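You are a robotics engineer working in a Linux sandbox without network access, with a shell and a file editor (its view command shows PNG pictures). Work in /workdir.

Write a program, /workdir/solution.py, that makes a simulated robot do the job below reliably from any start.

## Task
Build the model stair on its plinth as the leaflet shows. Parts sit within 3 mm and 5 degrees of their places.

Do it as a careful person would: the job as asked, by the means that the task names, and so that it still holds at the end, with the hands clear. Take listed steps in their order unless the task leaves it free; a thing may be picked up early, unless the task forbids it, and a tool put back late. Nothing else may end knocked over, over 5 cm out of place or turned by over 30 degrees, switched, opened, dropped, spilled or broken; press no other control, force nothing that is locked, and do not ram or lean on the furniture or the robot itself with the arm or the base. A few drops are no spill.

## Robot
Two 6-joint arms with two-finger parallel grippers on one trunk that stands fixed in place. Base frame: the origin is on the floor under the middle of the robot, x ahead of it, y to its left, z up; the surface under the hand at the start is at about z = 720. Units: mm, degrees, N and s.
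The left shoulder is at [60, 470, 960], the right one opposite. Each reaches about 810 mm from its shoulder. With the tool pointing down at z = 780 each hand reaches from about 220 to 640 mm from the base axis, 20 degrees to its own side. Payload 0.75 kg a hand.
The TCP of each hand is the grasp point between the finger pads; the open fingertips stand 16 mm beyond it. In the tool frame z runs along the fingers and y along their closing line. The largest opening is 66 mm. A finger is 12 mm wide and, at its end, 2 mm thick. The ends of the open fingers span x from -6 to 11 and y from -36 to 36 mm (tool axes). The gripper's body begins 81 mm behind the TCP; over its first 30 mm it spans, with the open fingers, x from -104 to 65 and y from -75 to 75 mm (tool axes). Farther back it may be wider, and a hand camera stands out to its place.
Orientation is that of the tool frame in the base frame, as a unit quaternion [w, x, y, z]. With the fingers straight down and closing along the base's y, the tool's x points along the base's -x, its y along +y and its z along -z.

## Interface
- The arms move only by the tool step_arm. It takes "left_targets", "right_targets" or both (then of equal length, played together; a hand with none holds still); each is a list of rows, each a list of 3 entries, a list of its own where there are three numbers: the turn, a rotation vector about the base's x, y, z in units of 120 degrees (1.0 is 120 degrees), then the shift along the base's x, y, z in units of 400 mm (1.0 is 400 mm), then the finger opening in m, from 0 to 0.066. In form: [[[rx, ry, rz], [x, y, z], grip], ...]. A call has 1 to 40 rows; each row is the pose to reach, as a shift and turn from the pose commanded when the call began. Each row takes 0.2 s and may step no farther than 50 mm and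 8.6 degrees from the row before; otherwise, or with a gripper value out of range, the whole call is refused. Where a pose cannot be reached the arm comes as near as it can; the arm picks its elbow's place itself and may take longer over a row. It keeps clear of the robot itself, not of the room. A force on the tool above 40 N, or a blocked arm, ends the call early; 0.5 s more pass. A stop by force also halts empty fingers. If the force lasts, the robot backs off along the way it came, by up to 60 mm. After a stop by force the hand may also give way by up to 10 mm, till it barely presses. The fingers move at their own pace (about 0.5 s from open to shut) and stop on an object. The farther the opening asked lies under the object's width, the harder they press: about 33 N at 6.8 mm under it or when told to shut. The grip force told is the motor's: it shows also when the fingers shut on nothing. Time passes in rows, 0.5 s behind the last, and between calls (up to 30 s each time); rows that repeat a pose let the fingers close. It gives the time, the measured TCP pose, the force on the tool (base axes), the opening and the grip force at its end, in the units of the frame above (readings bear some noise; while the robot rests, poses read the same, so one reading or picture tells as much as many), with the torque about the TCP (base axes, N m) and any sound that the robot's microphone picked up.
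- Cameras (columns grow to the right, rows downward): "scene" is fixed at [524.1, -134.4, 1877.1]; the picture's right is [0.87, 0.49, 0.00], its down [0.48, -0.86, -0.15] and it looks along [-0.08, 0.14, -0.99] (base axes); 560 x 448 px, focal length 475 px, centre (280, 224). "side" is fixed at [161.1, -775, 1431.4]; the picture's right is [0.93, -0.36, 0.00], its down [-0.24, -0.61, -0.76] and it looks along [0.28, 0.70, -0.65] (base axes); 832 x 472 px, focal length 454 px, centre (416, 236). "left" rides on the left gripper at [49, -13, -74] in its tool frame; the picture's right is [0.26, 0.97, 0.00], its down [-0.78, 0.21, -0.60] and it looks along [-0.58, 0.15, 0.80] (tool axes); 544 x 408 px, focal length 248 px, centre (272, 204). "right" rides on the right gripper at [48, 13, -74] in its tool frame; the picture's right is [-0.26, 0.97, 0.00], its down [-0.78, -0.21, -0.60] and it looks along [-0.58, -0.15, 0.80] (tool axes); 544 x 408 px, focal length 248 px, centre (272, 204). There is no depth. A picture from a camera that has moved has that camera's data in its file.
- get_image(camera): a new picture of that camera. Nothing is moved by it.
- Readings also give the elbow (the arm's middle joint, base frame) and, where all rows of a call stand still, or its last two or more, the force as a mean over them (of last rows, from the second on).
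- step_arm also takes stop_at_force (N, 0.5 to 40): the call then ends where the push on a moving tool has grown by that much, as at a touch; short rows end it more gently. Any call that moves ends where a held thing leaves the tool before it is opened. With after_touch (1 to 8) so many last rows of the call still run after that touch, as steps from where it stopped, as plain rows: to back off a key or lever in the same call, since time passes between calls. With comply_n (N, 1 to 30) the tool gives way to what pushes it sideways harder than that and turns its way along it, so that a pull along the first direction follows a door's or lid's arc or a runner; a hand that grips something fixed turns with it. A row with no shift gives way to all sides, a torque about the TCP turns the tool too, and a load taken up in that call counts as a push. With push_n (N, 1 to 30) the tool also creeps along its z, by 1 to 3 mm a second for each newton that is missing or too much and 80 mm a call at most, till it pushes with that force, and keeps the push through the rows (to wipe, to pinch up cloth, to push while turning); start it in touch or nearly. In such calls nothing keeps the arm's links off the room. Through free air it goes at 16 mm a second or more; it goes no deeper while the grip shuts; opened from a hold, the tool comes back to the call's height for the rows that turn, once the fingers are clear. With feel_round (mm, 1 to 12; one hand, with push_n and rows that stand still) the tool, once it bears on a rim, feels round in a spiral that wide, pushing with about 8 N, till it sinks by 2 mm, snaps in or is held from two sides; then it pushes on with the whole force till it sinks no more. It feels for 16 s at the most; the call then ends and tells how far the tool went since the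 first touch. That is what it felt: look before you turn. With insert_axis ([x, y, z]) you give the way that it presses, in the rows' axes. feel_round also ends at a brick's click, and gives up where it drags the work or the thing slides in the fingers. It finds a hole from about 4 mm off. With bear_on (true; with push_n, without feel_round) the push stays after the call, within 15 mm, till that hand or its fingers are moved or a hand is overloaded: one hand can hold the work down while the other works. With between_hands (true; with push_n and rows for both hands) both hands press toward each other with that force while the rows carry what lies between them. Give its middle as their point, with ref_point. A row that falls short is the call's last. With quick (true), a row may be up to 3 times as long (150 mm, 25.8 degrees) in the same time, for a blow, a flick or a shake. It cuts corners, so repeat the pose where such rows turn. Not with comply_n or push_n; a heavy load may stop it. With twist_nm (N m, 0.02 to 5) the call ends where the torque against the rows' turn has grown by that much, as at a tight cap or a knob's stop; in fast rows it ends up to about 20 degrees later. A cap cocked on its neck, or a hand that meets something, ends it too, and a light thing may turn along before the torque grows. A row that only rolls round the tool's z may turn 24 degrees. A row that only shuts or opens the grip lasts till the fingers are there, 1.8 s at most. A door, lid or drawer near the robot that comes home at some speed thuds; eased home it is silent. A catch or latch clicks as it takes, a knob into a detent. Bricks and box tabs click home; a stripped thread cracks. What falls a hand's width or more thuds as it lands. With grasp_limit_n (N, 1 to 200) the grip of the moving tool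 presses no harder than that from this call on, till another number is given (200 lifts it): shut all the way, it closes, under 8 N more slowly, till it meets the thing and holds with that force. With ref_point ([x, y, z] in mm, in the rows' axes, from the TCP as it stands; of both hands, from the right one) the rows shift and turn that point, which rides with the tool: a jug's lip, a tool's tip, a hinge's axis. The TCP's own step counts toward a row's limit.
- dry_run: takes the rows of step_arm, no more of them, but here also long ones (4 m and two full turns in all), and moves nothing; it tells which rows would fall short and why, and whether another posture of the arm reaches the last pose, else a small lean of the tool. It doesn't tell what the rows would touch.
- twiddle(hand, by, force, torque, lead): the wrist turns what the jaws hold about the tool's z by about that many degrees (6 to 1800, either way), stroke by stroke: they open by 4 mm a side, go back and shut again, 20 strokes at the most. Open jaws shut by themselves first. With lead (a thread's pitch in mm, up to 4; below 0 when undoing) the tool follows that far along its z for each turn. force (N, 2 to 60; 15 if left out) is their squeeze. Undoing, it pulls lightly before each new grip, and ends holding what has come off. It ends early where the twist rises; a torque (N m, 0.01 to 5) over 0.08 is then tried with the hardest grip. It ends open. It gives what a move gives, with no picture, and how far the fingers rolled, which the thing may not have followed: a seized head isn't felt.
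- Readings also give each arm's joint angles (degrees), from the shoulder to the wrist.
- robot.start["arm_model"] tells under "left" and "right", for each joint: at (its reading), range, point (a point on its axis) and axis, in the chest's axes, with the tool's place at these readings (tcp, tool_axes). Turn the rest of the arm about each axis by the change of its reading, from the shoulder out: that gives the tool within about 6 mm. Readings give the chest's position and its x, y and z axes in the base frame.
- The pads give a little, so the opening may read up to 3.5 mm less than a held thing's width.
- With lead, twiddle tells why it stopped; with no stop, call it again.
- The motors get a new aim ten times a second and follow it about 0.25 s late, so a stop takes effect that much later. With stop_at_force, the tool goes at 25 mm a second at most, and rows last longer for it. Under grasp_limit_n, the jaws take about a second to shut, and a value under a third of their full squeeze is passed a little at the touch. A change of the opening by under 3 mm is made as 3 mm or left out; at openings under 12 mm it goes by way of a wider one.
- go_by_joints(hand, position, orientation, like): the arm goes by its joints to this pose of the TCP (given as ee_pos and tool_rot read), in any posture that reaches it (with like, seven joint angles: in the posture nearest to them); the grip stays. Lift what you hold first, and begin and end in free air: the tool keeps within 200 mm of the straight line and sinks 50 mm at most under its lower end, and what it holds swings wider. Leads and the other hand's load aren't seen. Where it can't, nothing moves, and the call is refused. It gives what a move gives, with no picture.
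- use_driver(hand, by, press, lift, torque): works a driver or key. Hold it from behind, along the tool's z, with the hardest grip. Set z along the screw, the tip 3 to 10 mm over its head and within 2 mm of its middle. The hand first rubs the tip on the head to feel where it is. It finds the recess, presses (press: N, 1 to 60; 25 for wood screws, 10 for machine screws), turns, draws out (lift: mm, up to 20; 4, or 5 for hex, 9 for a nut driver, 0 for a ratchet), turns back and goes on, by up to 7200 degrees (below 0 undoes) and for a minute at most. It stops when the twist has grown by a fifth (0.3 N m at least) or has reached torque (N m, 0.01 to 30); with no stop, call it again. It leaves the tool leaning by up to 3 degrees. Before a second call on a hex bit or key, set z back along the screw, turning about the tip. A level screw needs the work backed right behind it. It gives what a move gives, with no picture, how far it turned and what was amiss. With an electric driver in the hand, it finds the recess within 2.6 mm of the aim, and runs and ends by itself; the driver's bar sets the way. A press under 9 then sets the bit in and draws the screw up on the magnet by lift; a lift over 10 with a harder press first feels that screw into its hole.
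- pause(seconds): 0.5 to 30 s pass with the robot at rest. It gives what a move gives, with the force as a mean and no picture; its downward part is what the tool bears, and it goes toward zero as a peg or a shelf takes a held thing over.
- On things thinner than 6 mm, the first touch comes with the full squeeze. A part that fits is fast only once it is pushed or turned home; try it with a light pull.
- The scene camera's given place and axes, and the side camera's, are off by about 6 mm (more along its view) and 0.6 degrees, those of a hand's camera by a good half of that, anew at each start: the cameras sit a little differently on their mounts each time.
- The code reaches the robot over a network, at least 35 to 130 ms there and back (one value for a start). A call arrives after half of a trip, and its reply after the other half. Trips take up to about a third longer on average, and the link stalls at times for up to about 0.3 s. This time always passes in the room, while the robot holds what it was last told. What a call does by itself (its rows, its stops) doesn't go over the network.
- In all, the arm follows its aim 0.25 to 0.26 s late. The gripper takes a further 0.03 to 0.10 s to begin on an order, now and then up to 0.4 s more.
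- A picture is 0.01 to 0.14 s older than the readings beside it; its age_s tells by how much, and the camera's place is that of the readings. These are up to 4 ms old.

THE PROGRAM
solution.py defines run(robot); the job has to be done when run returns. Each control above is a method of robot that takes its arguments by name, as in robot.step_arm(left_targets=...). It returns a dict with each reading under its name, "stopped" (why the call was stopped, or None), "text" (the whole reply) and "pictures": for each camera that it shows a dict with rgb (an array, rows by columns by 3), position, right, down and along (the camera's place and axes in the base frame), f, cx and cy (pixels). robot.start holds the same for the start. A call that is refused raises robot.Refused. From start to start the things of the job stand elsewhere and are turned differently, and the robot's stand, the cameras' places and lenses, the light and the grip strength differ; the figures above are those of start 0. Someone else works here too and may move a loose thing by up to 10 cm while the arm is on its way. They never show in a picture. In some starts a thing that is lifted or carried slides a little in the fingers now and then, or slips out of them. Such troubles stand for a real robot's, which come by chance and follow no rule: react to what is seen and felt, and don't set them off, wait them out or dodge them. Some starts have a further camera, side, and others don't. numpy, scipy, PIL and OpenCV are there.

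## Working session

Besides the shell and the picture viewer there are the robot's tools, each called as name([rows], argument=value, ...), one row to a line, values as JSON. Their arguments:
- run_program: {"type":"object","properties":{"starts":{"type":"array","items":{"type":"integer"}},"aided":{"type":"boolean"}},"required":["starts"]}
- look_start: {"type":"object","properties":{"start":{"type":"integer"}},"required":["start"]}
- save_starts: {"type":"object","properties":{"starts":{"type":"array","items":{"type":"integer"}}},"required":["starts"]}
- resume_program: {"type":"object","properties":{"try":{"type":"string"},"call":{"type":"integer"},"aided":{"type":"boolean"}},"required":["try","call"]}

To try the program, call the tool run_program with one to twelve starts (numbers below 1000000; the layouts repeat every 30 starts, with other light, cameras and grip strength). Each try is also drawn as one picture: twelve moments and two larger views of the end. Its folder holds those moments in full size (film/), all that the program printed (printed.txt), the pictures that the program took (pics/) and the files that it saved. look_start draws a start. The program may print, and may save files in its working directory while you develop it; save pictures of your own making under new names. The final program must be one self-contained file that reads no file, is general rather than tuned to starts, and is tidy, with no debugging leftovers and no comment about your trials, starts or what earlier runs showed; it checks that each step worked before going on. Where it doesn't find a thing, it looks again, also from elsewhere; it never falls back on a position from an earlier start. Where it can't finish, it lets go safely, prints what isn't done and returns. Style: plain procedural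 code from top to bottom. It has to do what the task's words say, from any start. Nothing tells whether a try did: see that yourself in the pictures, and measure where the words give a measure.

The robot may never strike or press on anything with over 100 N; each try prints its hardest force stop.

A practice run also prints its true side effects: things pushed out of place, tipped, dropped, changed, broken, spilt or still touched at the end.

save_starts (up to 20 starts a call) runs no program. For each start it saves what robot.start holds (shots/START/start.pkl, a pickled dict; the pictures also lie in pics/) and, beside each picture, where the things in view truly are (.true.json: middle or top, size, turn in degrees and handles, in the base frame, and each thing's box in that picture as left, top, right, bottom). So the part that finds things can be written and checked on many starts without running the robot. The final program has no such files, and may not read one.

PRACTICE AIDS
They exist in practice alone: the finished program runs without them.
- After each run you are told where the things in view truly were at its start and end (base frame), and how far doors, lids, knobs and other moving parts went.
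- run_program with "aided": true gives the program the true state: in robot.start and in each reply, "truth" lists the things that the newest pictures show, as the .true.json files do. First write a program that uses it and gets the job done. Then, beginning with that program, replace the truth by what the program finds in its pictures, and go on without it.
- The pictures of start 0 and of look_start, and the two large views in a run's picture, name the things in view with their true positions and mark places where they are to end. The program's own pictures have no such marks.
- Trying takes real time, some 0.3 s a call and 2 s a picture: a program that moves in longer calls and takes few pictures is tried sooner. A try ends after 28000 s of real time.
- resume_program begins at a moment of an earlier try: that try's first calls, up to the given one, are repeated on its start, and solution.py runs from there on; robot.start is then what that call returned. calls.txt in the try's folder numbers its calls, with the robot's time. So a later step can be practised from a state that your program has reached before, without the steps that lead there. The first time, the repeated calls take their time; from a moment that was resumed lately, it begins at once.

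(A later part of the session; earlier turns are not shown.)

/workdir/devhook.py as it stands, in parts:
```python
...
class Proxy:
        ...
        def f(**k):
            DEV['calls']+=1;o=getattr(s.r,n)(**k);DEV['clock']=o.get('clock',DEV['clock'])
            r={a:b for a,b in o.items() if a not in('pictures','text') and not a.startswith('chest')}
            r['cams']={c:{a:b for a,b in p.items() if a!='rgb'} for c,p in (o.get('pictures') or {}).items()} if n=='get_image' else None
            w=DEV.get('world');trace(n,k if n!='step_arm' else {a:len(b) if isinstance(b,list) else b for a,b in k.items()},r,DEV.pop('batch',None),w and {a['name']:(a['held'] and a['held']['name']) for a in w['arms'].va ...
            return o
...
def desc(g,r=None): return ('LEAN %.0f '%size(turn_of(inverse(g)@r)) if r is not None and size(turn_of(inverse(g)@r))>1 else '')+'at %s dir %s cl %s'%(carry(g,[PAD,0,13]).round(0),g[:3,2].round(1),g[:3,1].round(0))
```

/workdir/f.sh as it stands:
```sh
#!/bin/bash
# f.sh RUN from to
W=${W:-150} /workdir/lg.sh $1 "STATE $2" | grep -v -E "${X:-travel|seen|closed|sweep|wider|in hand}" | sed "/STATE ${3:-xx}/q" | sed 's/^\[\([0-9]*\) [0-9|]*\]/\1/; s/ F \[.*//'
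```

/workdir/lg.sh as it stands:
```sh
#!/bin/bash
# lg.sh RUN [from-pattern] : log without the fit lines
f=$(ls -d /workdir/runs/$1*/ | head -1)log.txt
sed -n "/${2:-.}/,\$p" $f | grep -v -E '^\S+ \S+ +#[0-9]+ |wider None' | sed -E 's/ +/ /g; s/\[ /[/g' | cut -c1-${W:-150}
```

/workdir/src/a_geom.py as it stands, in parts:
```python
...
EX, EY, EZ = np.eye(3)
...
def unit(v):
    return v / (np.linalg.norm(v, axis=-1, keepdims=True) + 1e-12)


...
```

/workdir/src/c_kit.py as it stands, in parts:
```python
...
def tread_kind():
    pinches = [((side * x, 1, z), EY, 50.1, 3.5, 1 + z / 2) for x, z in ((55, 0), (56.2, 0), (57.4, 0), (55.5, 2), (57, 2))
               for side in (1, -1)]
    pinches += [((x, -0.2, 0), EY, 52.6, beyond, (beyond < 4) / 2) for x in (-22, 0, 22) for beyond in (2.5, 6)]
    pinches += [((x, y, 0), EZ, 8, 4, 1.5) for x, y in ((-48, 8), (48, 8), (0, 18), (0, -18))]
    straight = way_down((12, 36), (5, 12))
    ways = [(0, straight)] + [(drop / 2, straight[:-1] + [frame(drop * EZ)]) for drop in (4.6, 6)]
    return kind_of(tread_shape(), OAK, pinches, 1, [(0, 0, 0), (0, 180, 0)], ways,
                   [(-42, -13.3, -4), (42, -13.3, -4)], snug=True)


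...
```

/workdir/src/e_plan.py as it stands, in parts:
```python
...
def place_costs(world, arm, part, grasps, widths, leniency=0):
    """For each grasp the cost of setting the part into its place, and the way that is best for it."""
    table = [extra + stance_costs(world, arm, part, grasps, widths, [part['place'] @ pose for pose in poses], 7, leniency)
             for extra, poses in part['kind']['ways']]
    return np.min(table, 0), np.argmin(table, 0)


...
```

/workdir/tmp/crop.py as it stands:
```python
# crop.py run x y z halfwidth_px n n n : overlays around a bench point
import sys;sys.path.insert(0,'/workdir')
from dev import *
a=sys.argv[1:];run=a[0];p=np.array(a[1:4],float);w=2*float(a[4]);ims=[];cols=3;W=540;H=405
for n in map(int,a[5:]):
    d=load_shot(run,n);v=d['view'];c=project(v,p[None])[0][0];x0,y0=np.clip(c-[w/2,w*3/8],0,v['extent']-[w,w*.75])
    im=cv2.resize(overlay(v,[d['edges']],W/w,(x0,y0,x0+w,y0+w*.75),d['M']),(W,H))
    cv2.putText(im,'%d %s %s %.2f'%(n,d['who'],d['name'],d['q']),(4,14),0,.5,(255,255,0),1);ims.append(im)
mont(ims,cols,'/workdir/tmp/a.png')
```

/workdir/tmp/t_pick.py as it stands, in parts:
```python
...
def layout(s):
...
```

```bash
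cd /workdir; grep -E "^\[(79[0-9]|8[0-9][0-9]) " runs/036_start24/log.txt | grep -E "#|posts|travel" | cut -c1-150 | head -40; python3 tmp/crop.py 036_start24 42 68 85 80 542 543 544 551 552 555
```

```text
[791 1390|903]    #538 left None n 218 q 0.69 x [ 0.08 -0.03 -0.77  0.05 -0.07 -0.19] sd [0.13 0.16 0.32 0.11 0.09 0.07]
[791 1390|904]    #539 right None n 608 q 0.69 x [ 0.23  0.49  0.04  0.09  0.06 -0.02] sd [0.16 0.21 0.25 0.07 0.08 0.06]
[791 1390|904]    #540 right spindle 1 n 46 q 0.57 x [-0.34 -0.08  0.9   0.28 -0.84  0.  ] sd [1.29 1.69 3.36 1.49 2.31 1.01]
[794 1393|906]    #541 left None n 225 q 0.68 x [-0.03 -0.27 -0.24  0.03 -0.   -0.09] sd [0.1  0.14 0.28 0.11 0.08 0.07]
[794 1393|906]    #542 right None n 563 q 0.7 x [ 0.09  0.01 -0.1   0.04  0.03 -0.01] sd [0.14 0.18 0.21 0.06 0.08 0.06]
[794 1393|906]    #543 right spindle 1 n 42 q 0.75 x [-1.32 -0.35  0.97  0.34 -0.95 -0.01] sd [1.29 2.03 3.41 1.65 1.99 1.17]
[798 1397|910]    #544 right spindle 1 n 33 q 0.53 x [ 1.48  0.33  0.44 -0.5   1.42  0.  ] sd [1.83 2.41 4.14 2.04 3.24 1.35]
[801 1400|913]    #545 right spindle 1 n 38 q 0.5 x [ 0.19 -0.02 -0.17 -0.23  0.66 -0.01] sd [1.62 2.41 3.53 1.97 2.7  1.39]
[807 1411|926]    #546 right spindle 1 n 34 q 0.29 x [ 0.57  0.05 -0.13 -0.02 -0.09 -0.01] sd [1.64 2.48 3.31 2.   2.45 1.46]
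[810 1414|928]    #547 left None n 223 q 0.68 x [-0.22  0.06 -0.33  0.02 -0.01 -0.13] sd [0.12 0.15 0.34 0.14 0.1  0.08]
[810 1414|929]    #548 right None n 574 q 0.69 x [ 0.18  0.02 -0.03  0.02  0.02 -0.01] sd [0.14 0.17 0.2  0.06 0.07 0.05]
[810 1414|929]    #549 right spindle 1 n 43 q 0.75 x [ 0.25 -0.21 -0.18 -0.06 -0.46 -0.01] sd [1.4  2.42 2.72 1.84 1.58 1.45]
[813 1416|931]    #550 left None n 238 q 0.7 x [ 0.22 -0.14 -0.12  0.03  0.01 -0.02] sd [0.1  0.13 0.28 0.12 0.08 0.07]
[813 1416|931]    #551 right None n 573 q 0.69 x [ 0.11 -0.04 -0.06  0.02  0.02 -0.  ] sd [0.13 0.16 0.19 0.06 0.07 0.05]
[813 1416|931]    #552 right spindle 1 n 38 q 0.8 x [-0.02 -0.08  0.06  0.05 -0.28  0.  ] sd [1.34 2.38 2.49 1.83 1.43 1.45]
[817 1421|934]    #553 right spindle 1 n 33 q 0.63 x [-0.88 -0.15  0.28 -0.13  0.53 -0.02] sd [1.38 2.34 2.46 1.85 1.48 1.48]
[820 1423|937]    #554 right spindle 1 n 36 q 0.67 x [-5.87 -1.8   1.7  -0.78  2.18 -0.07] sd [1.63 2.64 3.44 2.17 2.55 1.63]
[823 1429|943]    #555 right spindle 1 n 38 q 0.69 x [-4.87 -1.56  1.   -0.51  1.35 -0.08] sd [1.77 3.02 3.66 2.39 2.63 1.76]
[826 1435|949]    #556 right spindle 1 n 36 q 0.73 x [-4.91 -1.48  0.85 -0.4   1.16 -0.1 ] sd [1.91 3.32 3.75 2.54 2.58 1.88]
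[829 1437|951]    #557 left None n 115 q 0.7 x [-0.02  0.3  -0.75  0.02 -0.09 -0.01] sd [0.19 0.23 0.51 0.19 0.14 0.13]
[829 1437|951]    #558 right None n 554 q 0.7 x [ 0.11  0.04 -0.    0.02  0.01 -0.02] sd [0.14 0.17 0.2  0.06 0.07 0.05]
[829 1437|952]    #559 right spindle 1 n 43 q 0.77 x [-0.78 -0.14 -0.24  0.32 -0.86 -0.03] sd [2.   3.53 3.53 2.59 2.34 1.97]
[832 1440|953]    #560 left None n 121 q 0.72 x [ 0.06 -0.03 -0.25 -0.03 -0.02  0.01] sd [0.17 0.19 0.45 0.17 0.12 0.11]
[832 1440|954]    #561 right None n 549 q 0.7 x [ 0.04  0.01 -0.05  0.01  0.01 -0.01] sd [0.13 0.15 0.18 0.06 0.07 0.05]
[832 1440|954]    #562 right spindle 1 n 37 q 0.75 x [ 0.16  0.14  0.01  0.13 -0.29  0.  ] sd [1.88 3.46 3.04 2.55 2.01 1.96]
[836 1444|958]    #563 right spindle 1 n 34 q 0.71 x [-5.1  -1.6   1.85 -0.72  1.99 -0.11] sd [2.09 3.66 3.67 2.76 2.78 2.07]
[839 1446|961]    #564 right spindle 1 n 35 q 0.67 x [-5.82 -1.87  3.12 -0.8   1.99 -0.16] sd [2.25 3.95 3.88 2.92 2.95 2.17]
[848 1460|975]    #565 left None n 92 q 0.63 x [ 0.04  0.14 -0.67  0.02 -0.07 -0.01] sd [0.25 0.24 0.53 0.2  0.15 0.14]
[848 1460|975]    #566 right None n 528 q 0.65 x [ 0.16  0.03  0.01  0.01  0.01 -0.01] sd [0.13 0.15 0.18 0.06 0.07 0.05]
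[848 1460|975]    #567 right spindle 1 n 37 q 0.69 x [-1.25 -0.46  0.63  0.01 -0.14 -0.14] sd [2.24 4.02 3.44 2.91 2.47 2.2 ]
[851 1463|977]    #568 left None n 101 q 0.69 x [-0.03  0.12 -0.32  0.01 -0.03  0.04] sd [0.21 0.19 0.46 0.18 0.13 0.12]
[851 1463|978]    #569 right None n 522 q 0.65 x [ 0.06  0.02 -0.03  0.01  0.01 -0.01] sd [0.13 0.15 0.17 0.06 0.07 0.05]
[851 1463|978]    #570 right spindle 1 n 36 q 0.71 x [-0.23 -0.1   0.19  0.03 -0.16 -0.06] sd [2.17 4.01 3.16 2.88 2.21 2.2 ]
[855 1467|982]    #571 right spindle 1 n 30 q 0.66 x [-5.19 -1.56  2.52 -0.83  2.17 -0.2 ] sd [2.4  4.22 4.04 3.1  3.   2.29]
[866 1485|1001] travel right [  0. -45. 130.   0.  80.   0.] 1 1
[867 1495|1005] travel left [-47.  30. 100.  86.  38.  65.] 1 1
[868 1497|1008]   posts [3.74 3.87 4.02 3.93 4.91 4.45 3.85 3.74 4.03 3.84 3.8  4.23 4.46 4.25]
[868 1497|1008] travel right [ 53.  28.  83.   6.  23. -50.] 1 2
[871 1504|1011]    #572 left None n 53 q 0.64 x [ 0.18  0.13 -0.02  0.01 -0.02  0.01] sd [0.5  0.28 0.54 0.14 0.15 0.14]
[871 1504|1012]    #573 right None n 653 q 0.63 x [ 0.32  0.54 -0.66 -0.05  0.06 -0.04] sd [0.14 0.16 0.18 0.06 0.07 0.06]
```

View /workdir/tmp/a.png

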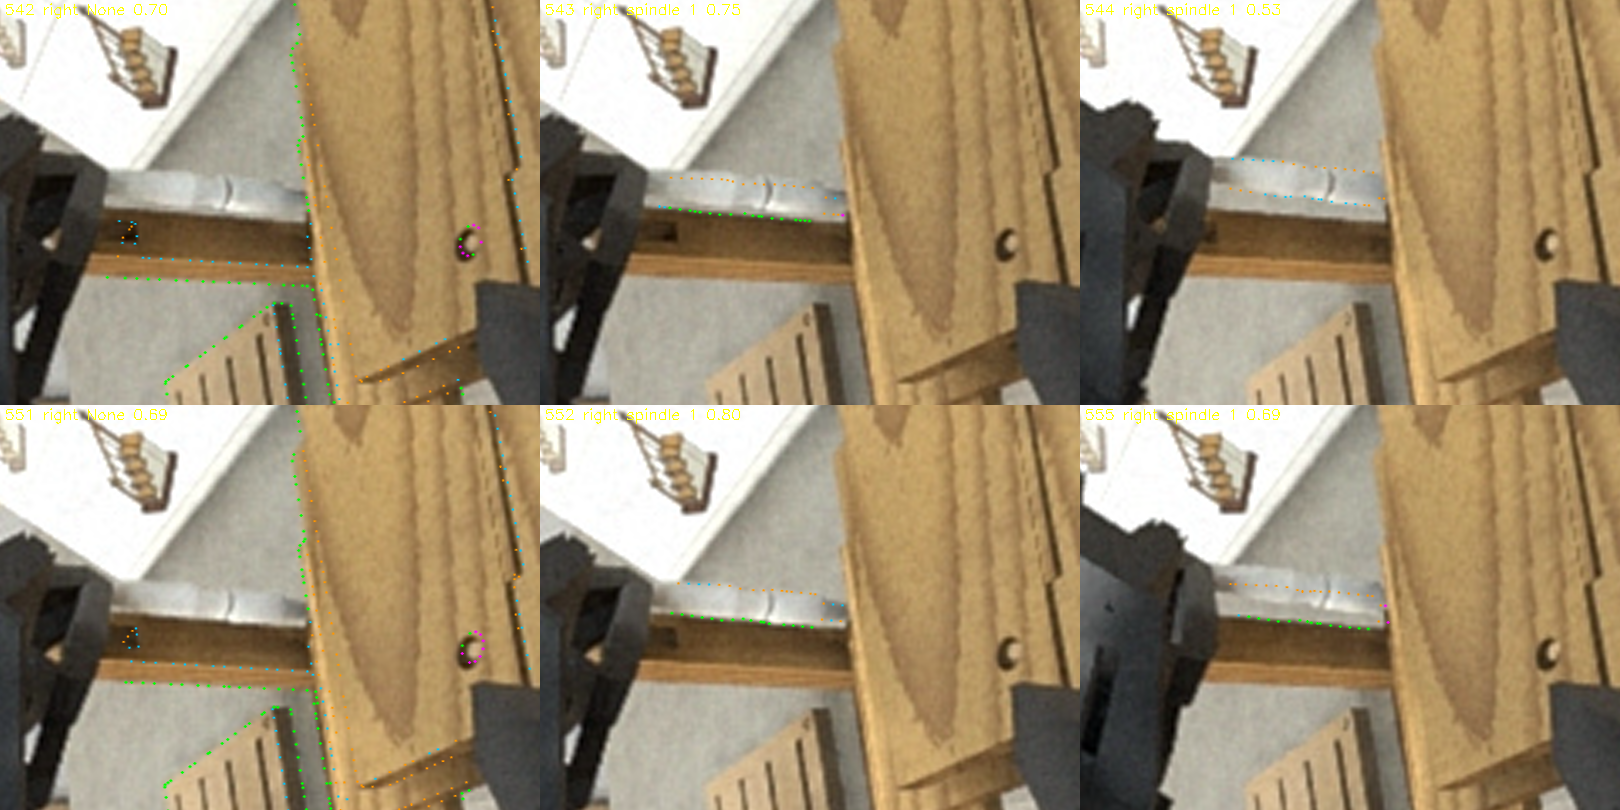

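```bash
cd /workdir; cat > tmp/posts.py <<'E'
import sys,glob,re,collections
T=collections.defaultdict(list)
for pat in sys.argv[1:]:
  for d in sorted(glob.glob('/workdir/runs/%s*/'%pat)):
    st=None;cur=None
    for l in open(d+'log.txt'):
        m=re.match(r'\[(\d+) (\d+)\|(\d+)\] (.*)',l)
        if not m: continue
        t=m[4]
        if t.startswith('STATE'): st=t[6:].split(' call')[0]
        if t.startswith('PLAN'): hand=re.findall(r'(left|right)',t);hand=hand[-1][0] if hand else '?'
        if t.startswith('  posts'):
            v=[float(x) for x in re.findall(r'[\d.]+',t)];cur=[d.split('start')[-1][:-1],hand,min(v) if v else 99,0];T[st].append(cur)
        if t.startswith('  lower'): cur[3]+=1
for k,v in T.items(): print(k,' '.join('%s%s:%.1f/%d'%tuple(c) for c in v))
E
python3 tmp/posts.py 034 035 036
```

```text
plain string 0r:1.0/2 11r:1.2/2 14l:0.9/2 4r:1.1/2 5r:1.2/3 7r:1.2/4 10r:1.1/2 12r:0.9/3 2r:1.2/2 3r:0.9/4 8r:0.9/6 9r:0.8/3 13r:1.3/2 24r:1.1/8 26r:0.9/1 40r:1.1/2 42r:1.0/1 63r:0.9/4 63l:0.9/2
bored string 0l:1.1/2 11r:1.1/19 14l:1.9/2 4r:1.1/2 5r:1.0/6 7r:1.2/3 10r:1.1/2 12r:1.3/1 2r:1.1/3 3r:1.4/4 8r:1.2/4 9l:0.9/3 13r:1.2/2 24l:1.0/2 26r:0.9/4 26l:1.0/2 42r:1.3/3 63r:1.3/2
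riser 1 0l:1.7/4 11l:1.8/5 14l:1.7/17 4l:1.8/9 5l:1.7/7 7l:2.1/5 10l:2.0/14 12l:1.7/4 2l:1.6/5 3l:2.0/12 8l:1.9/4 9l:1.5/4 13l:1.3/6 24l:1.6/10 26l:1.7/5 42l:1.6/10 63l:1.8/5
riser 2 0l:1.9/5 11l:1.9/4 14l:2.5/18 14l:2.4/9 4r:1.9/11 5r:1.4/6 7r:1.5/10 10r:2.5/5 12l:2.1/5 12l:2.5/3 2l:2.1/4 3l:3.2/5 8l:2.0/5 9l:1.4/4 13l:1.8/5 24l:2.0/4 26l:2.1/4 42l:1.7/4 63l:3.6/6
riser 3 0l:2.1/5 11l:2.3/3 14l:2.2/11 4r:1.8/7 5r:2.1/5 7r:2.6/5 10r:1.8/4 12l:3.1/4 2l:3.0/6 3r:4.0/22 8l:3.4/10 9l:1.6/4 13l:2.2/5 24l:1.9/5 26l:2.3/5 42l:2.4/4 42r:3.4/8 63r:3.0/7
riser 4 0l:2.4/6 11r:1.8/4 14l:3.1/4 4r:1.5/5 5r:1.3/4 7r:1.4/5 10r:1.5/4 12r:2.1/4 2r:1.6/5 3r:3.2/17 8r:1.8/4 9l:2.3/5 13r:1.4/15 24l:2.0/8 26l:2.8/4 42r:1.4/4 63r:3.0/4
tread 1 0l:1.1/3 11r:0.8/3 14l:1.1/3 4l:1.1/3 5r:0.8/4 5r:0.9/4 7r:0.8/4 10l:1.0/3 12l:1.1/4 2r:0.7/16 3l:1.0/3 8l:1.1/2 9l:1.0/4 13r:0.7/2 24l:1.0/5 26l:1.1/3 42l:1.1/3 63l:1.1/6 63l:1.0/9
tread 2 0l:0.8/2 11r:0.9/3 14l:1.1/4 4l:1.0/3 5r:1.0/6 7r:0.8/4 10l:0.9/3 12l:1.0/4 2r:0.8/3 3l:1.1/3 8l:1.0/2 9l:0.9/5 13r:0.9/4 24l:1.0/4 26l:0.8/3 42l:0.9/3 63l:0.9/4
tread 3 0r:0.8/3 11r:0.8/5 14r:0.8/2 4r:0.8/2 5r:0.8/4 7r:0.8/2 10r:0.7/3 12l:1.0/3 2r:0.8/4 3r:0.8/4 8l:0.9/3 9r:0.7/4 13r:0.9/4 24r:0.8/3 26r:0.8/4 42r:0.7/3 63r:0.8/3
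tread 4 0r:1.1/9 0l:1.2/3 11r:1.1/21 11r:1.1/3 14r:1.0/6 4r:1.1/6 5r:1.0/6 7r:1.0/13 7r:1.1/17 7r:1.1/16 7r:1.1/4 7r:1.0/2 10r:1.1/4 12r:1.1/8 2r:1.0/8 3r:1.0/9 8r:1.1/12 9r:1.0/10 9r:1.0/10 9r:1.0/10 13r:0.9/8 24r:0.9/10 24r:1.1/9 26r:1.1/21 42r:1.1/10 63r:1.1/15 63r:1.2/11 63r:1.0/13 63r:1.1/12
short post 0l:1.3/3 11r:0.9/5 14l:1.4/2 4l:1.8/3 5r:1.0/2 7r:1.1/3 10l:1.8/5 12l:1.3/3 2r:0.8/3 3l:1.8/5 8l:1.9/2 9l:1.3/2 13r:0.9/4 24l:1.4/4 26l:1.2/8 42l:1.3/2 63l:1.8/2
tall post 0r:1.1/17 0r:1.1/16 0l:1.0/2 11r:1.2/3 14r:1.1/3 4r:1.3/3 5r:1.4/4 7r:1.5/2 10r:1.2/3 12r:1.0/8 2r:1.3/3 3r:1.1/4 8r:1.1/18 8r:1.2/18 8r:1.1/4 9r:1.2/3 13r:1.2/3 24r:1.1/5 26r:1.2/2 42r:1.1/2 63r:1.2/3
spindle 1 0l:3.7/3 11r:2.0/4 14l:3.1/13 4r:2.9/4 5r:2.1/2 7r:3.3/3 10r:2.5/3 12l:3.7/3 2r:2.3/4 3l:3.6/3 8l:3.1/3 9l:2.9/3 13r:2.5/2 24l:3.6/16 24l:3.7/6 24l:3.1/3 24l:2.7/4 26l:3.4/8 42l:3.0/3 63l:3.0/4
spindle 2 0r:2.3/3 11r:2.0/3 14l:3.1/6 4r:2.8/4 5r:2.1/3 7r:3.4/3 10r:3.3/3 12r:3.2/3 2r:2.1/3 3l:3.3/4 8r:2.3/3 9r:3.2/4 13r:2.7/3 24l:3.3/8 26r:2.2/3 42r:2.4/3 63l:3.0/3
spindle 3 0r:2.3/4 11r:2.8/4 14r:2.8/5 4r:2.5/4 5r:3.5/3 7r:3.4/6 10r:2.4/3 12r:2.7/4 2r:3.1/3 3r:2.3/3 8r:2.4/3 9r:2.6/3 13r:3.4/3 24r:1.8/3 26r:2.1/3 42r:2.0/3 63r:2.2/3
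spindle 4 0r:2.0/4 11r:2.2/3 14r:2.1/6 4r:2.6/3 5r:3.2/4 7r:2.8/3 10r:2.7/4 12r:2.2/3 2r:2.2/5 3r:2.1/5 8r:2.2/4 9r:2.1/3 13r:2.6/4 24r:2.1/3 26r:2.1/3 42r:1.9/3 63r:2.1/2
handrail 0l:1.1/7 11r:1.3/6 14r:1.3/12 14l:1.2/20 4r:1.4/6 5r:2.0/13 5l:1.2/26 5r:2.2/29 7l:1.9/7 10r:1.4/6 12l:1.5/15 2l:1.7/7 8l:1.5/12 8r:1.4/6 9l:2.2/7 13l:1.3/21 13r:1.3/5 24l:1.2/7 26r:1.3/6 42l:1.5/6 63r:1.5/6
lower cap 0l:1.5/1 11l:1.3/1 14l:1.7/18 14l:1.6/18 14l:1.5/17 14l:2.9/18 14l:2.0/12 14l:1.6/17 14l:1.7/17 4l:1.8/1 7r:1.0/1 10l:1.6/2 2r:1.1/1 8l:1.6/1 9l:1.5/1 13l:1.7/5 24l:1.5/2 26l:1.4/1 42l:1.8/1 63l:1.4/1
upper cap 0r:1.0/1 11r:1.8/2 4r:1.5/3 7r:1.9/1 2r:1.1/1 8r:1.1/1 9r:1.0/1 13r:1.1/1 24r:1.4/1 26r:1.0/0 26r:1.0/0 26r:1.0/0 26r:1.0/1 42r:1.0/1 63r:1.1/1
```

```bash
cd /workdir; cat > tmp/stir.py <<'E'
import sys,glob,re,collections
T=collections.defaultdict(lambda:[[0,0] for _ in range(5)]);A=collections.defaultdict(lambda:[[0,0] for _ in range(3)])
for pat in sys.argv[1:]:
  for d in sorted(glob.glob('/workdir/runs/%s*/'%pat)):
    st=None;h=None;L=open(d+'log.txt').read().splitlines();att=0
    L=[m[1] for m in (re.match(r'\[\d+ \d+\|\d+\] (.*)',l) for l in L) if m and re.match('STATE|  lower|  at|PUT|PLAN',m[1])]
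    for i,t in enumerate(L):
        if t.startswith('STATE'): st=t[6:].split(' call')[0];att=0;st=st if st=='tread 4' else st.rstrip(' 1234')
        if t.startswith('  lower'):
            w=t.split();s=int(w[1]);nh=float(w[5]);last=not L[i+1].startswith('  lower') if i+1<len(L) else True
            ok=last and i+1<len(L) and L[i+1].startswith('PUT')
            if s: T[st][s][0]+=(nh<h-3) or (ok and nh<2.5);T[st][s][1]+=1
            if last: A[st][min(att,2)][0]+=ok;A[st][min(att,2)][1]+=1;att+=1
            h=nh
for k in A: print(k.ljust(13),'freed at stuck 1..3:',' '.join('%d/%d'%tuple(c) for c in T[k][1:4]),'  attempts 1,2,3+:',' '.join('%d/%d'%tuple(c) for c in A[k]))
E
python3 tmp/stir.py 033 034 035 036
```

```text
plain string  freed at stuck 1..3: 5/9 1/4 0/1   attempts 1,2,3+: 16/20 3/4 1/1
bored string  freed at stuck 1..3: 2/10 3/7 1/4   attempts 1,2,3+: 17/19 0/2 2/3
riser         freed at stuck 1..3: 10/48 9/37 3/28   attempts 1,2,3+: 61/76 8/15 7/11
tread         freed at stuck 1..3: 16/32 2/16 3/14   attempts 1,2,3+: 41/57 9/17 8/15
tread 4       freed at stuck 1..3: 5/43 1/30 0/26   attempts 1,2,3+: 5/19 6/15 11/46
short post    freed at stuck 1..3: 2/7 2/5 2/3   attempts 1,2,3+: 18/19 1/1 0/0
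tall post     freed at stuck 1..3: 6/24 1/18 0/17   attempts 1,2,3+: 16/19 1/3 2/14
spindle       freed at stuck 1..3: 6/24 6/18 2/12   attempts 1,2,3+: 71/76 3/5 4/6
handrail      freed at stuck 1..3: 5/25 1/20 1/19   attempts 1,2,3+: 14/18 1/5 3/14
lower cap     freed at stuck 1..3: 0/28 0/28 1/28   attempts 1,2,3+: 15/16 0/1 0/25
upper cap     freed at stuck 1..3: 1/1 0/0 0/0   attempts 1,2,3+: 14/14 0/0 0/0
```

```bash
cd /workdir; grep -H -E "LOST|STOPPED" runs/03*/log.txt runs/02[5-9]*/log.txt | cut -c1-200; echo; X="travel|wider|posts" ./f.sh 036_start40 "bored string" "riser 1" | grep -v '#' | cut -c1-190 | head -50
```

```text
runs/030_start6/log.txt:[621 1161|729] LOST tread 3 0.0 [ 17.41 -34.31 134.31]
runs/030_start6/log.txt:[621 1161|729] STOPPED right stopped in row 20 (right hand): the held thing left the tool; the commanded pose is now the measured one [1.3, 2.4, -0.6] 0.0
runs/035_start3/log.txt:[43 146|86] STOPPED left stopped in row 5 (left hand): the force on the tool passed its limit at 40 N (the readings are from after the stop); the commanded pose is now the meas
runs/035_start3/log.txt:[55 182|102] STOPPED left stopped in row 5 (left hand): the force on the tool passed its limit at 40 N (the readings are from after the stop); the commanded pose is now the mea
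runs/035_start3/log.txt:[679 1268|751] LOST tread 3 0.0 [-127.08  126.48  115.65]
runs/035_start3/log.txt:[679 1268|751] STOPPED left stopped in row 9 (left hand): the held thing left the tool; the commanded pose is now the measured one [0.8, 1.1, 0.3] 0.0
runs/035_start3/log.txt:[1204 2259|1338] STOPPED left stopped in row 3 (left hand): the force on the tool passed its limit at 46 N (the readings are from after the stop); the commanded pose is now the
runs/035_start3/log.txt:[1221 2305|1357] STOPPED left stopped in row 5 (left hand): the force on the tool passed its limit at 40 N (the readings are from after the stop); the commanded pose is now the
runs/035_start8/log.txt:[1045 1835|1168] STOPPED left stopped in row 8 (left hand): the force on the tool passed its limit at 40 N (the readings are from after the stop); the commanded pose is now the
runs/036_start40/log.txt:[82 238|131] LOST bored string 0.0 [ 109.93 -196.53   97.73]
runs/036_start40/log.txt:[82 238|131] STOPPED right stopped in row 6 (right hand): the held thing left the tool; the commanded pose is now the measured one [-2.6, -0.4, 0.5] 0.0
runs/025_start3/log.txt:[262 524|286] STOPPED left stopped in row 6 (left hand): the force on the tool passed its limit at 40 N (the readings are from after the stop); the commanded pose is now the me

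68 STATE bored string call 68
68 PLAN bored string 0 0 9.58 right at [0. -66. 117.] dir [0.6 0. -0.8] cl [-0. -1. -0.]
78 seen bored string [0.18 -0.06 0.11 -0.07 -0.06 -0.04]
79 closed 43.2 for 44.0 tool moved [-0.2 -0.22 -0.19 -0.18 -0.21 -0.01]
81 in hand 0.83 [0.22 -0.01 -0.19 0.42 -0.04 0.28] 43.2
81 PLAN bored string 0.12 0 4.37 right at [-0. -66. 117.] dir [0.6 -0. -0.8] cl [-0. -1. 0.]
82 LOST bored string 0.0 [109.93 -196.53 97.73]
82 STOPPED right stopped in row 6 (right hand): the held thing left the tool; the commanded pose is now the measured one [-2.6, -0.4, 0.5] 0
83 aim set right [12.73 27.88 92.11 -10.3 17.49 -133.71] [0.08 0.23 0.41 -0.11 -0.32 -0.06]
85 scene bored string [(np.float64(0.74), array([108., -301., 7.])), (np.float64(0.26), array([110., -367., 75.])), (np.float64(0.24), array
88 inspect bored string [0.83 0.16 0.09 0.09 0.08 0.06] [9.25 88.92 -8.7 ] [107.48 -300.69 6.85]
90 inspect bored string [0.58 0.38 0.17 0.12 0.08 0.07] [9.06 89.51 -9.24] [108.59 -300.88 7.2 ]
90 PLAN bored string 1.12 3 42.0 right LEAN 22 at [0. -66. 114.] dir [0.8 0. 0.6] cl [0. 1. 0.] -> left at [0. -25. 15.] dir [0. -0.2 1. ] c
98 seen bored string [-0.07 -0.1 0.37 0.07 0.37 0.18]
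99 closed 0.0 for 44.0 tool moved [2.62 -1.02 5.64 -0.18 -0.67 0.2 ]
104 inspect bored string [0.76 0.2 0.16 0.14 0.09 0.06] [2.2 89.42 -1.88] [100.94 -293.35 6.77]
106 inspect bored string [0.8 0.17 0.1 0.08 0.06 0.05] [2.24 89.39 -1.52] [100.38 -293.81 6.95]
106 PLAN bored string 2.12 3 inf None
108 inspect bored string [0.8 0.16 0.16 0.14 0.14 0.08] [2.18 89.39 -1.66] [100.43 -293.6 6.92]
110 inspect bored string [0.7 0.61 0.34 0.21 0.21 0.1 ] [1.85 90.08 -2.35] [101.37 -293.38 7.58]
110 PLAN bored string 5.12 3 inf None
112 inspect bored string [0.8 0.16 0.12 0.1 0.06 0.05] [2.21 89.44 -1.3 ] [99.88 -293.52 7.45]
114 inspect bored string [0.7 0.42 0.35 0.08 0.06 0.06] [1.93 89.99 -2.24] [101.29 -293.54 7.7 ]
114 PLAN bored string 8.12 3 inf None
115 FINISHED ['bored string', 'riser 1', 'riser 2', 'riser 3', 'riser 4', 'tread 1', 'tread 2', 'tread 3', 'tread 4', 'short post', 'tall po
```

```bash
cd /workdir; cat > tmp/seq.py <<'E'
import sys,glob,re,collections
name=sys.argv[1]
for pat in sys.argv[2:]:
  for d in sorted(glob.glob('/workdir/runs/%s*/'%pat)):
    L=[m[1] for m in (re.match(r'\[\d+ \d+\|\d+\] (.*)',l) for l in open(d+'log.txt')) if m and re.match('STATE|  lower|  at|PUT|PLAN|FINI',m[1])]
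    st=None;out=[]
    for t in L:
        if t.startswith(('STATE','FINI')):
            if st and st.startswith(name) and sum(o[0] in '0123456789-' for o in out)>6: print(d.split('/')[-2],st,' '.join(out))
            st=t[6:].split(' call')[0];out=[]
        if t.startswith('  lower'):
            v=[float(x) for x in re.findall(r'-?\d+\.?\d*',t.split(' h ')[1])];out.append('%.0f(%.0f,%.0f)'%(v[0],v[1],v[2]))
        if t.startswith('  at') and out and out[-1]!='|': out.append('|')
        if t.startswith('PUT'): out.append('P')
E
python3 tmp/seq.py riser 034 035 036 | sed 's/-0,/0,/g; s/,-0)/,0)/g'
```

```text
034_start14 riser 1 30(2,-1) 30(4,-1) 30(5,-2) 29(3,-2) 29(3,-1) | 31(3,-2) 31(3,-1) 30(3,-2) 29(3,-2) | 29(0,0) 27(1,0) 25(0,0) 22(0,0) 16(1,0) 14(1,0) 5(-1,0) 2(0,0) P
034_start14 riser 2 30(2,-2) 30(3,-2) 30(3,-3) 29(2,-3) 31(3,-1) | 32(1,-2) 30(2,-3) 30(3,-3) 29(3,-2) 29(3,-3) | 30(2,-1) 30(4,-1) 29(3,-1) 28(4,-1) | 30(1,-2) 30(3,-3) 25(1,-3) 31(4,-4) | 31(2,-2) 30(4,-3) 30(3,-2) 29(2,-2) | 26(-2,0) 19(0,1) 10(-1,1) 4(0,0) 1(1,0) P
034_start14 riser 3 32(1,-1) 30(2,-3) 30(2,-3) 29(0,-1) | 29(-1,-1) 30(2,-2) 30(2,-2) 20(-1,0) 15(-1,0) 7(-1,0) 0(-1,0) P
034_start4 riser 1 31(1,-2) 30(1,-2) 29(2,-2) 29(2,-2) 29(1,-2) | 25(0,0) 17(0,0) 9(0,0) 2(-1,0) P
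034_start4 riser 2 30(1,0) 31(2,1) 29(2,1) 29(1,0) 20(0,0) 15(0,0) 10(-1,0) 5(0,-1) 4(0,0) 3(0,0) 1(1,0) P
034_start4 riser 3 31(0,-1) 22(-1,-1) 16(1,-1) 12(1,-1) 8(2,0) 3(2,0) 2(2,-1) P
034_start5 riser 1 28(0,1) 28(2,-1) 26(0,0) 20(-1,1) 13(0,0) 6(0,0) 1(0,0) P
034_start7 riser 2 29(1,-1) 30(3,1) 29(4,2) 29(3,1) 29(4,2) | 27(0,0) 21(-1,0) 16(2,-1) 10(1,0) 1(-1,-1) P
035_start10 riser 1 29(2,-1) 29(2,-1) 29(3,-1) 28(3,0) 29(2,0) | 31(-1,0) 30(2,-1) 30(2,-2) 29(2,0) 29(1,0) | 20(-1,1) 15(-1,0) 6(0,0) 0(1,-1) P
035_start12 riser 2 30(2,-1) 29(2,0) 28(2,0) 27(2,0) 26(1,0) | 24(0,0) 13(-1,0) 2(-1,1) P
035_start3 riser 1 30(2,-1) 29(3,-1) 28(3,-1) 28(3,0) 28(2,0) | 29(1,-1) 27(2,-1) 28(2,-1) 20(-1,0) 12(0,0) 4(0,0) 2(0,-1) P
035_start3 riser 3 30(2,2) 33(3,4) 31(2,4) 30(4,2) 29(3,4) | 30(2,1) 30(3,3) 30(2,1) 30(3,2) 30(3,3) | 30(2,3) 30(2,2) 30(3,2) 28(4,1) 28(3,2) | 31(0,0) 28(0,0) 22(1,0) 21(4,0) 12(0,0) 6(0,0) 1(2,0) P
035_start3 riser 4 38(2,4) 33(2,1) 29(4,0) 29(4,1) 29(2,1) 29(3,2) 29(3,2) | 39(0,3) 31(0,2) 30(4,2) 29(2,2) 29(3,2) 29(3,3) | 25(0,0) 15(1,0) 5(1,-1) 0(1,-1) P
035_start8 riser 3 30(1,-1) 30(2,-2) 30(2,-2) 29(2,-2) 29(1,-1) | 25(0,0) 20(0,0) 13(0,0) 3(-1,0) 0(0,0) P
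036_start13 riser 4 30(0,1) 29(3,0) 29(5,0) 29(2,1) 29(3,1) | 30(1,1) 29(3,1) 29(4,1) 29(2,1) 29(2,1) | 26(-2,-1) 19(-1,-1) 11(0,0) 6(1,-1) 0(1,-1) P
036_start24 riser 1 31(3,0) 29(2,0) 31(3,0) 31(3,-1) 30(4,-1) | 27(0,0) 21(-1,0) 14(1,-1) 6(0,-1) 1(1,-1) P
036_start24 riser 4 30(6,1) 30(3,0) 30(2,-1) 23(0,0) 20(1,-1) 15(0,0) 10(1,0) 2(0,0) P
036_start42 riser 1 29(1,-1) 29(3,-1) 30(2,0) 29(3,-1) 28(3,-1) | 29(0,0) 21(1,0) 18(1,0) 9(0,0) 2(0,0) P
036_start42 riser 3 29(2,0) 24(2,0) 29(3,0) 29(4,1) | 30(2,2) 29(3,2) 29(3,1) 29(2,1) | 21(0,0) 14(0,0) 5(0,0) 0(1,0) P
036_start63 riser 3 23(0,0) 12(-2,-1) 5(1,0) 5(3,-1) 6(3,-1) 5(2,-1) 4(3,0) P
```

```bash
cd /workdir; cat tmp/t_pick.py | head -40
```

```text
import sys;sys.path.insert(0,'/workdir')
from dev import *
import json
DEV['quiet']=True
PARTS=parts_list()
def layout(s):
    th=json.load(open('/workdir/shots/%d/pics/000_scene.true.json'%s))['things']
    st=[t for t in th if t['name']=='plain string'][0]['centre'];o=np.array([st[0],st[1]+309,720])
    w=dict(parts=[dict(p) for p in PARTS],fixed=[(f,np.eye(4)) for f in [PLINTH]+RACKS]);load_state(w,'/workdir/runs/035_start3/st/plain_string.pkl')
    w['parts']=[dict(p) for p in PARTS];w['errors'][:]=0;w['base']=frame(-o);w['furniture']=[(BENCH_TOP,np.eye(4)),(STAND,w['base'])]
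    for n,a in w['arms'].items(): a.update(base=w['base']@frame(SHOULDERS[n]),q=PARK.copy())
    r=[t for t in th if t['name']=='handrail'][0];p=w['parts'][16];R=spin(EZ,r['yaw']+90)
    p['T']=frame((np.array(r['centre'])-o)*(1,1,0))@R@frame(-p['kind']['middle']*(1,1,0))
    for p,t in zip(w['parts'][6:10],[t for t in th if t['name']=='tread']): p['T']=frame(np.array(t['centre'])-o)@spin(EZ,t['yaw']+90)
    return w
if __name__=='__main__':
  for s in map(int,sys.argv[1:]) if sys.argv[1:] else range(30):
    w=layout(s);p=w['parts'][16];later=dict(w,parts=[dict(q,T=q['place']) for q in w['parts'][:16]]+w['parts'][16:])
    h,c=easiest_pick(later,p,0);h0,c0=easiest_pick(w,p,0)
    hs,cc=plan(later,p)
    print(s,'later %.1f early %.1f'%(c,c0),'plan %.1f'%cc,hs and ' -> '.join(x[0]['name']+' '+desc(x[1],x[3]) for x in hs),flush=True)
```

```bash
cd /workdir; cat > tmp/t_place.py <<'E'
# t_place.py part_index layouts... : the cheapest placing grasps
import sys;sys.path.insert(0,'/workdir');sys.path.insert(0,'/workdir/tmp')
from t_pick import *
def stage(s,k):
    w=layout(s)
    for p in w['parts'][:k]: p.update(T=p['place'],done=True)
    return w,w['parts'][k]
if __name__=='__main__':
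  k=int(sys.argv[1])
  for s in map(int,sys.argv[2:]):
    w,p=stage(s,k);kind=p['kind']
    for a in w['arms'].values():
        c,way=place_costs(w,a,p,kind['grasps'],kind['widths']);c=c+kind['costs'];seen=set();out=[]
        for i in np.argsort(c):
            if c[i]==np.inf: break
            g=kind['grasps'][i];ray=unit(kind['feet'][0]-(g@a['mount'])[:3,3])
            key=(kind['widths'][i],round(abs(ray[2])*4),way[i]) if k in range(12,16) else (kind['widths'][i],way[i])
            if key not in seen: seen.add(key);out.append('%.1f w%d %s cos %.2f'%(c[i],way[i],desc(g),abs(ray[2])))
        print(s,a['name'],*out[:6],sep='\n     ')
E
OMP_NUM_THREADS=1 python3 tmp/t_place.py 12 0 24 3 | cut -c1-100;  OMP_NUM_THREADS=1 python3 tmp/t_place.py 9 0 24 3 5 | cut -c1-100
```

```text
0
     left
     0.3 w0 at [ 0.  0. 57.] dir [ 0.5  0.2 -0.9] cl [ 0. -1.  0.] cos 1.00
     0.4 w0 at [ 0.  0. 35.] dir [ 0.5  0.2 -0.9] cl [ 0. -1. -0.] cos 1.00
     0.5 w0 at [ 1.  0. 78.] dir [ 0.9  0.  -0.5] cl [ 0. -1.  0.] cos 0.96
     1.0 w0 at [ 0.  0. 35.] dir [ 0.5  0.2 -0.9] cl [-0.  1.  0.] cos 0.80
     1.1 w0 at [ 0.  0. 57.] dir [ 0.5  0.2 -0.9] cl [-0.  1.  0.] cos 0.85
     1.3 w0 at [ 1.  0. 77.] dir [ 0.7  0.2 -0.7] cl [-0.  1.  0.] cos 0.82
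0
     right
24
     left
     0.0 w0 at [ 0.  0. 35.] dir [ 0.   0.3 -1. ] cl [-1.  0.  0.] cos 0.89
     0.3 w0 at [ 0.  0. 57.] dir [ 0.1  0.2 -1. ] cl [-1.  0.  0.] cos 0.92
     0.5 w0 at [ 0.  0. 35.] dir [ 0.4  0.3 -0.9] cl [-1.  1.  0.] cos 0.80
     0.5 w0 at [ 0.  0. 77.] dir [ 0.2  0.2 -1. ] cl [ 1. -1.  0.] cos 0.99
     0.6 w0 at [ 0.  0. 57.] dir [ 0.2  0.4 -0.9] cl [-1.  1.  0.] cos 0.85
     1.3 w0 at [ 1.  0. 77.] dir [ 0.7  0.2 -0.7] cl [-0.  1.  0.] cos 0.82
24
     right
3
     left
     1.5 w0 at [ 1.  0. 78.] dir [ 0.9  0.  -0.5] cl [-0. -1. -0.] cos 0.96
     1.6 w0 at [ 1.  0. 58.] dir [ 0.9  0.  -0.5] cl [-0. -1. -0.] cos 0.95
     2.7 w0 at [ 1. -0. 77.] dir [ 0.7 -0.2 -0.7] cl [0. 1. 0.] cos 0.82
     2.9 w0 at [ 1.  0. 58.] dir [ 0.9  0.  -0.5] cl [0. 1. 0.] cos 0.66
     3.9 w0 at [ 1. -0. 58.] dir [ 0.9 -0.3 -0.3] cl [0. 1. 0.] cos 0.54
     4.4 w0 at [ 1. -0. 78.] dir [ 0.9 -0.3  0. ] cl [0. 1. 0.] cos 0.56
3
     right
0
     left
     5.8 w2 at [-57.   1.  -0.] dir [ 0.6  0.  -0.8] cl [-0. -1. -0.] cos 0.90
     6.3 w1 at [-57.   1.   2.] dir [ 0.6  0.  -0.8] cl [-0. -1. -0.] cos 0.91
0
     right
     5.8 w2 at [-57.   1.  -0.] dir [ 0.6  0.  -0.8] cl [-0. -1. -0.] cos 0.94
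     6.3 w1 at [-57.   1.   2.] dir [ 0.6  0.  -0.8] cl [-0. -1. -0.] cos 0.94
24
     left
     5.8 w2 at [-57.   1.  -0.] dir [ 0.6  0.  -0.8] cl [-0. -1. -0.] cos 0.90
     6.3 w1 at [-57.   1.   2.] dir [ 0.6  0.  -0.8] cl [-0. -1. -0.] cos 0.91
24
     right
     5.8 w2 at [-57.   1.  -0.] dir [ 0.6  0.  -0.8] cl [-0. -1. -0.] cos 0.94
     6.3 w1 at [-57.   1.   2.] dir [ 0.6  0.  -0.8] cl [-0. -1. -0.] cos 0.94
3
     left
3
     right
     5.8 w2 at [-57.   1.  -0.] dir [ 0.6  0.  -0.8] cl [-0. -1. -0.] cos 0.94
     6.3 w1 at [-57.   1.   2.] dir [ 0.6  0.  -0.8] cl [-0. -1. -0.] cos 0.94
5
     left
5
     right
     5.8 w2 at [-57.   1.  -0.] dir [ 0.6  0.  -0.8] cl [-0. -1. -0.] cos 0.94
     6.3 w1 at [-57.   1.   2.] dir [ 0.6  0.  -0.8] cl [-0. -1. -0.] cos 0.94
```

```bash
cd /workdir; mkdir -p old/v6; cp src/*.py old/v6/; python3 - <<'E'
import re
s=open('src/c_kit.py').read()
s=s.replace("""    pinches += [((x, y, 0), EZ, 8, 4, 1.5) for x, y in ((-48, 8), (48, 8), (0, 18), (0, -18))]
""","""    pinches += [((x, y, 0), EZ, 8, 4, 1.5) for x, y in ((-48, 8), (48, 8), (0, 18), (0, -18))]
    pinches += [((-54.5, y, 0), EZ, 8, 3, 2) for y in (-6, 8)]
""")
open('src/c_kit.py','w').write(s)
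E
OMP_NUM_THREADS=1 python3 tmp/t_place.py 9 0 24 3 5 4 7 14 2 | cut -c1-100 | grep -v "57\. " | tr '\n' ' ' | sed 's/  */ /g; s/ \([0-9]*\) left/\n\1 left/g'; python3 tmp/seq.py "tread 4" 034 035 036 | sed 's/-0,/0,/g; s/,-0)/,0)/g' | cut -c1-420
```

```text
0 left 0 right
24 left 24 right
3 left 8.2 w0 at [-55. 8. 0.] dir [ 0.9 -0.3 0. ] cl [ 0. 0. -1.] cos 0.16 9.0 w1 at [-54. 8. 0.] dir [ 0.9 -0.5 0. ] cl [ 0. 0. -1.] cos 0.16 9.4 w2 at [-54. 8. 0.] dir [ 0.9 -0.3 0. ] cl [0. 0. 1.] cos 0.08 3 right 4.0 w0 at [-54. -6. 0.] dir [1. 0. 0.] cl [0. 0. 1.] cos 0.16 9.3 w1 at [-54. 8. 0.] dir [0.9 0.5 0. ] cl [0. 0. 1.] cos 0.16
5 left 5 right
4 left 9.4 w1 at [-54. 8. 0.] dir [ 0.9 -0.5 0. ] cl [ 0. 0. -1.] cos 0.16 4 right 4.0 w0 at [-54. -6. 0.] dir [1. 0. 0.] cl [0. 0. 1.] cos 0.16 9.1 w1 at [-54. -6. 0.] dir [ 0.9 -0.5 0. ] cl [0. 0. 1.] cos 0.16
7 left 7 right 8.9 w1 at [-54. -6. 0.] dir [ 0.9 -0.5 0. ] cl [ 0. 0. -1.] cos 0.09 9.3 w2 at [-54. 8. 0.] dir [ 0.9 -0.5 0. ] cl [ 0. 0. -1.] cos 0.08
14 left 5.1 w0 at [-54. 8. 0.] dir [1. 0. 0.] cl [ 0. 0. -1.] cos 0.18 8.1 w1 at [-54. 8. 0.] dir [ 0.9 -0.5 0. ] cl [ 0. 0. -1.] cos 0.16 14 right 4.4 w0 at [-54. -6. 0.] dir [1. 0. 0.] cl [0. 0. 1.] cos 0.16 8.1 w1 at [-54. 8. 0.] dir [0.9 0.5 0. ] cl [0. 0. 1.] cos 0.16
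2 left 2 right 034_start0 tread 4 11(1,2) | 11(1,0) 6(1,1) 6(1,1) 6(0,1) 6(1,1) 6(2,1) | 14(1,0) 7(2,1) P P P | 9(-1,-1) 9(0,-2) 8(0,-2) P
034_start11 tread 4 12(0,-1) 9(1,1) 7(0,1) 6(0,1) 7(0,2) 7(0,2) | 13(0,-2) 8(-1,2) 6(-1,1) 6(0,1) 7(0,1) 6(0,1) | 13(-1,-1) 9(0,-1) 8(-1,1) 9(-1,2) | 11(1,0) 9(1,1) 8(0,1) 7(0,1) 6(0,1) | 11(0,-1) 6(1,1) 6(0,1) P
034_start7 tread 4 11(3,-3) 12(4,0) 12(5,1) 13(5,0) 12(3,0) | 12(3,0) 8(3,3) 8(1,2) | 12(2,-1) 12(4,2) | 12(5,-1) 13(6,1) 13(7,2) | 12(3,-2) 12(4,1) 12(4,1) 13(5,1) 13(5,1) | 12(1,1) 13(4,2) | 13(4,-1) 13(6,1) 13(6,0) 13(7,1) 13(5,1) | 14(2,-1) 13(3,1) 13(3,1) 13(4,1) 13(3,1) | 11(1,1) 7(1,1) 7(1,2) 7(1,1) 7(0,2) | 13(2,-1) 12(3,1) 13(4,2) | 15(1,0) 10(0,0) 10(-1,2) | 12(0,-1) 10(-1,-1) 10(-1,0) 9(-1,1) 8(0,1) | 10(2
035_start12 tread 4 9(-1,2) 7(0,1) 6(0,1) 9(0,3) | 12(-1,1) 6(0,1) 6(-1,1) 6(0,0) P
035_start2 tread 4 12(-1,0) 6(0,1) 7(1,1) 6(1,1) 6(0,1) 6(-1,1) | 13(-1,1) 5(0,0) P
035_start3 tread 4 7(0,2) 7(0,2) | 10(0,2) | 10(0,1) 6(0,1) 6(0,1) 6(0,1) 7(1,1) 6(1,1) P
035_start8 tread 4 11(-1,1) 12(-2,2) | 13(0,1) 9(-1,1) 7(0,1) 7(1,1) 7(0,1) 7(1,1) | 13(-1,1) 6(-1,1) 6(0,1) 6(1,1) P
035_start9 tread 4 9(-2,2) | 12(0,0) 8(-1,2) 9(0,2) | 12(0,1) 8(-1,2) 11(-1,2) | 12(0,1) 7(0,2) 8(-1,2) | 9(0,2) 8(1,2) | 13(-2,0) 11(0,2) | 8(-2,1) 10(-1,2) | 11(0,1) 7(0,2) 9(-2,1) 8(0,2) | 14(-1,1) 7(0,1) 7(0,1) 7(0,1) 6(-1,1) 6(-1,1) | 10(-1,0) 6(-1,1) 6(0,1) 6(-1,1) P
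036_start13 tread 4 12(1,0) 7(0,1) 7(1,1) 6(0,1) 7(1,1) 6(-1,1) | 13(-1,0) 7(0,0) P
036_start24 tread 4 10(-2,1) 8(-1,2) | 11(-1,0) 9(-1,2) | 12(-1,1) 8(-1,2) 12(-1,2) | 13(0,1) 7(0,2) 12(-1,2) | 11(-1,1) 7(0,2) 6(0,1) 6(0,1) 6(0,1) 6(-1,1) | 10(-1,1) 7(-1,1) 6(0,1) P
036_start26 tread 4 13(-1,1) 8(-1,2) 9(-1,1) 7(0,1) 6(0,1) 7(0,2) 7(1,1) | 11(-1,0) 9(-2,1) 7(0,1) 6(0,1) 6(0,1) | 12(-1,1) 6(0,1) 6(0,1) 6(1,1) 6(0,1) 6(1,1) | 10(0,1) 7(-1,1) 6(1,1) P
036_start42 tread 4 11(-1,0) 8(0,1) 7(0,1) 7(0,1) 6(0,1) | 11(-1,0) 8(0,1) 5(-1,1) 5(-1,1) 4(-1,1) P
036_start63 tread 4 12(-1,1) 8(-1,2) 10(-1,1) 12(-1,2) | 10(0,0) 9(-1,2) | 12(-1,0) 8(-1,2) 9(-1,2) 7(-1,2) | 10(-1,-1) 11(-1,2) 7(-1,2) 10(0,1) 7(0,2) | 8(-1,2) | 12(0,1) 7(0,2) 8(0,2) | 10(2,1) 8(1,2) | 11(1,0) 9(0,1) 7(0,2) 6(0,1) 6(1,1) | 11(-2,0) 8(-2,1) 7(-1,2) 7(-1,2) | 12(1,-1) 7(-1,1) 6(0,1) 6(1,1) 6(0,1) 7(1,1) | 10(0,-1) 12(-1,2) | 8(-1,2) | 9(0,2) 6(0,1) 6(0,1) 6(1,2) 6(0,2) | 7(0,1) 6(1,1) 6(1,1) 7(1,1) 
```

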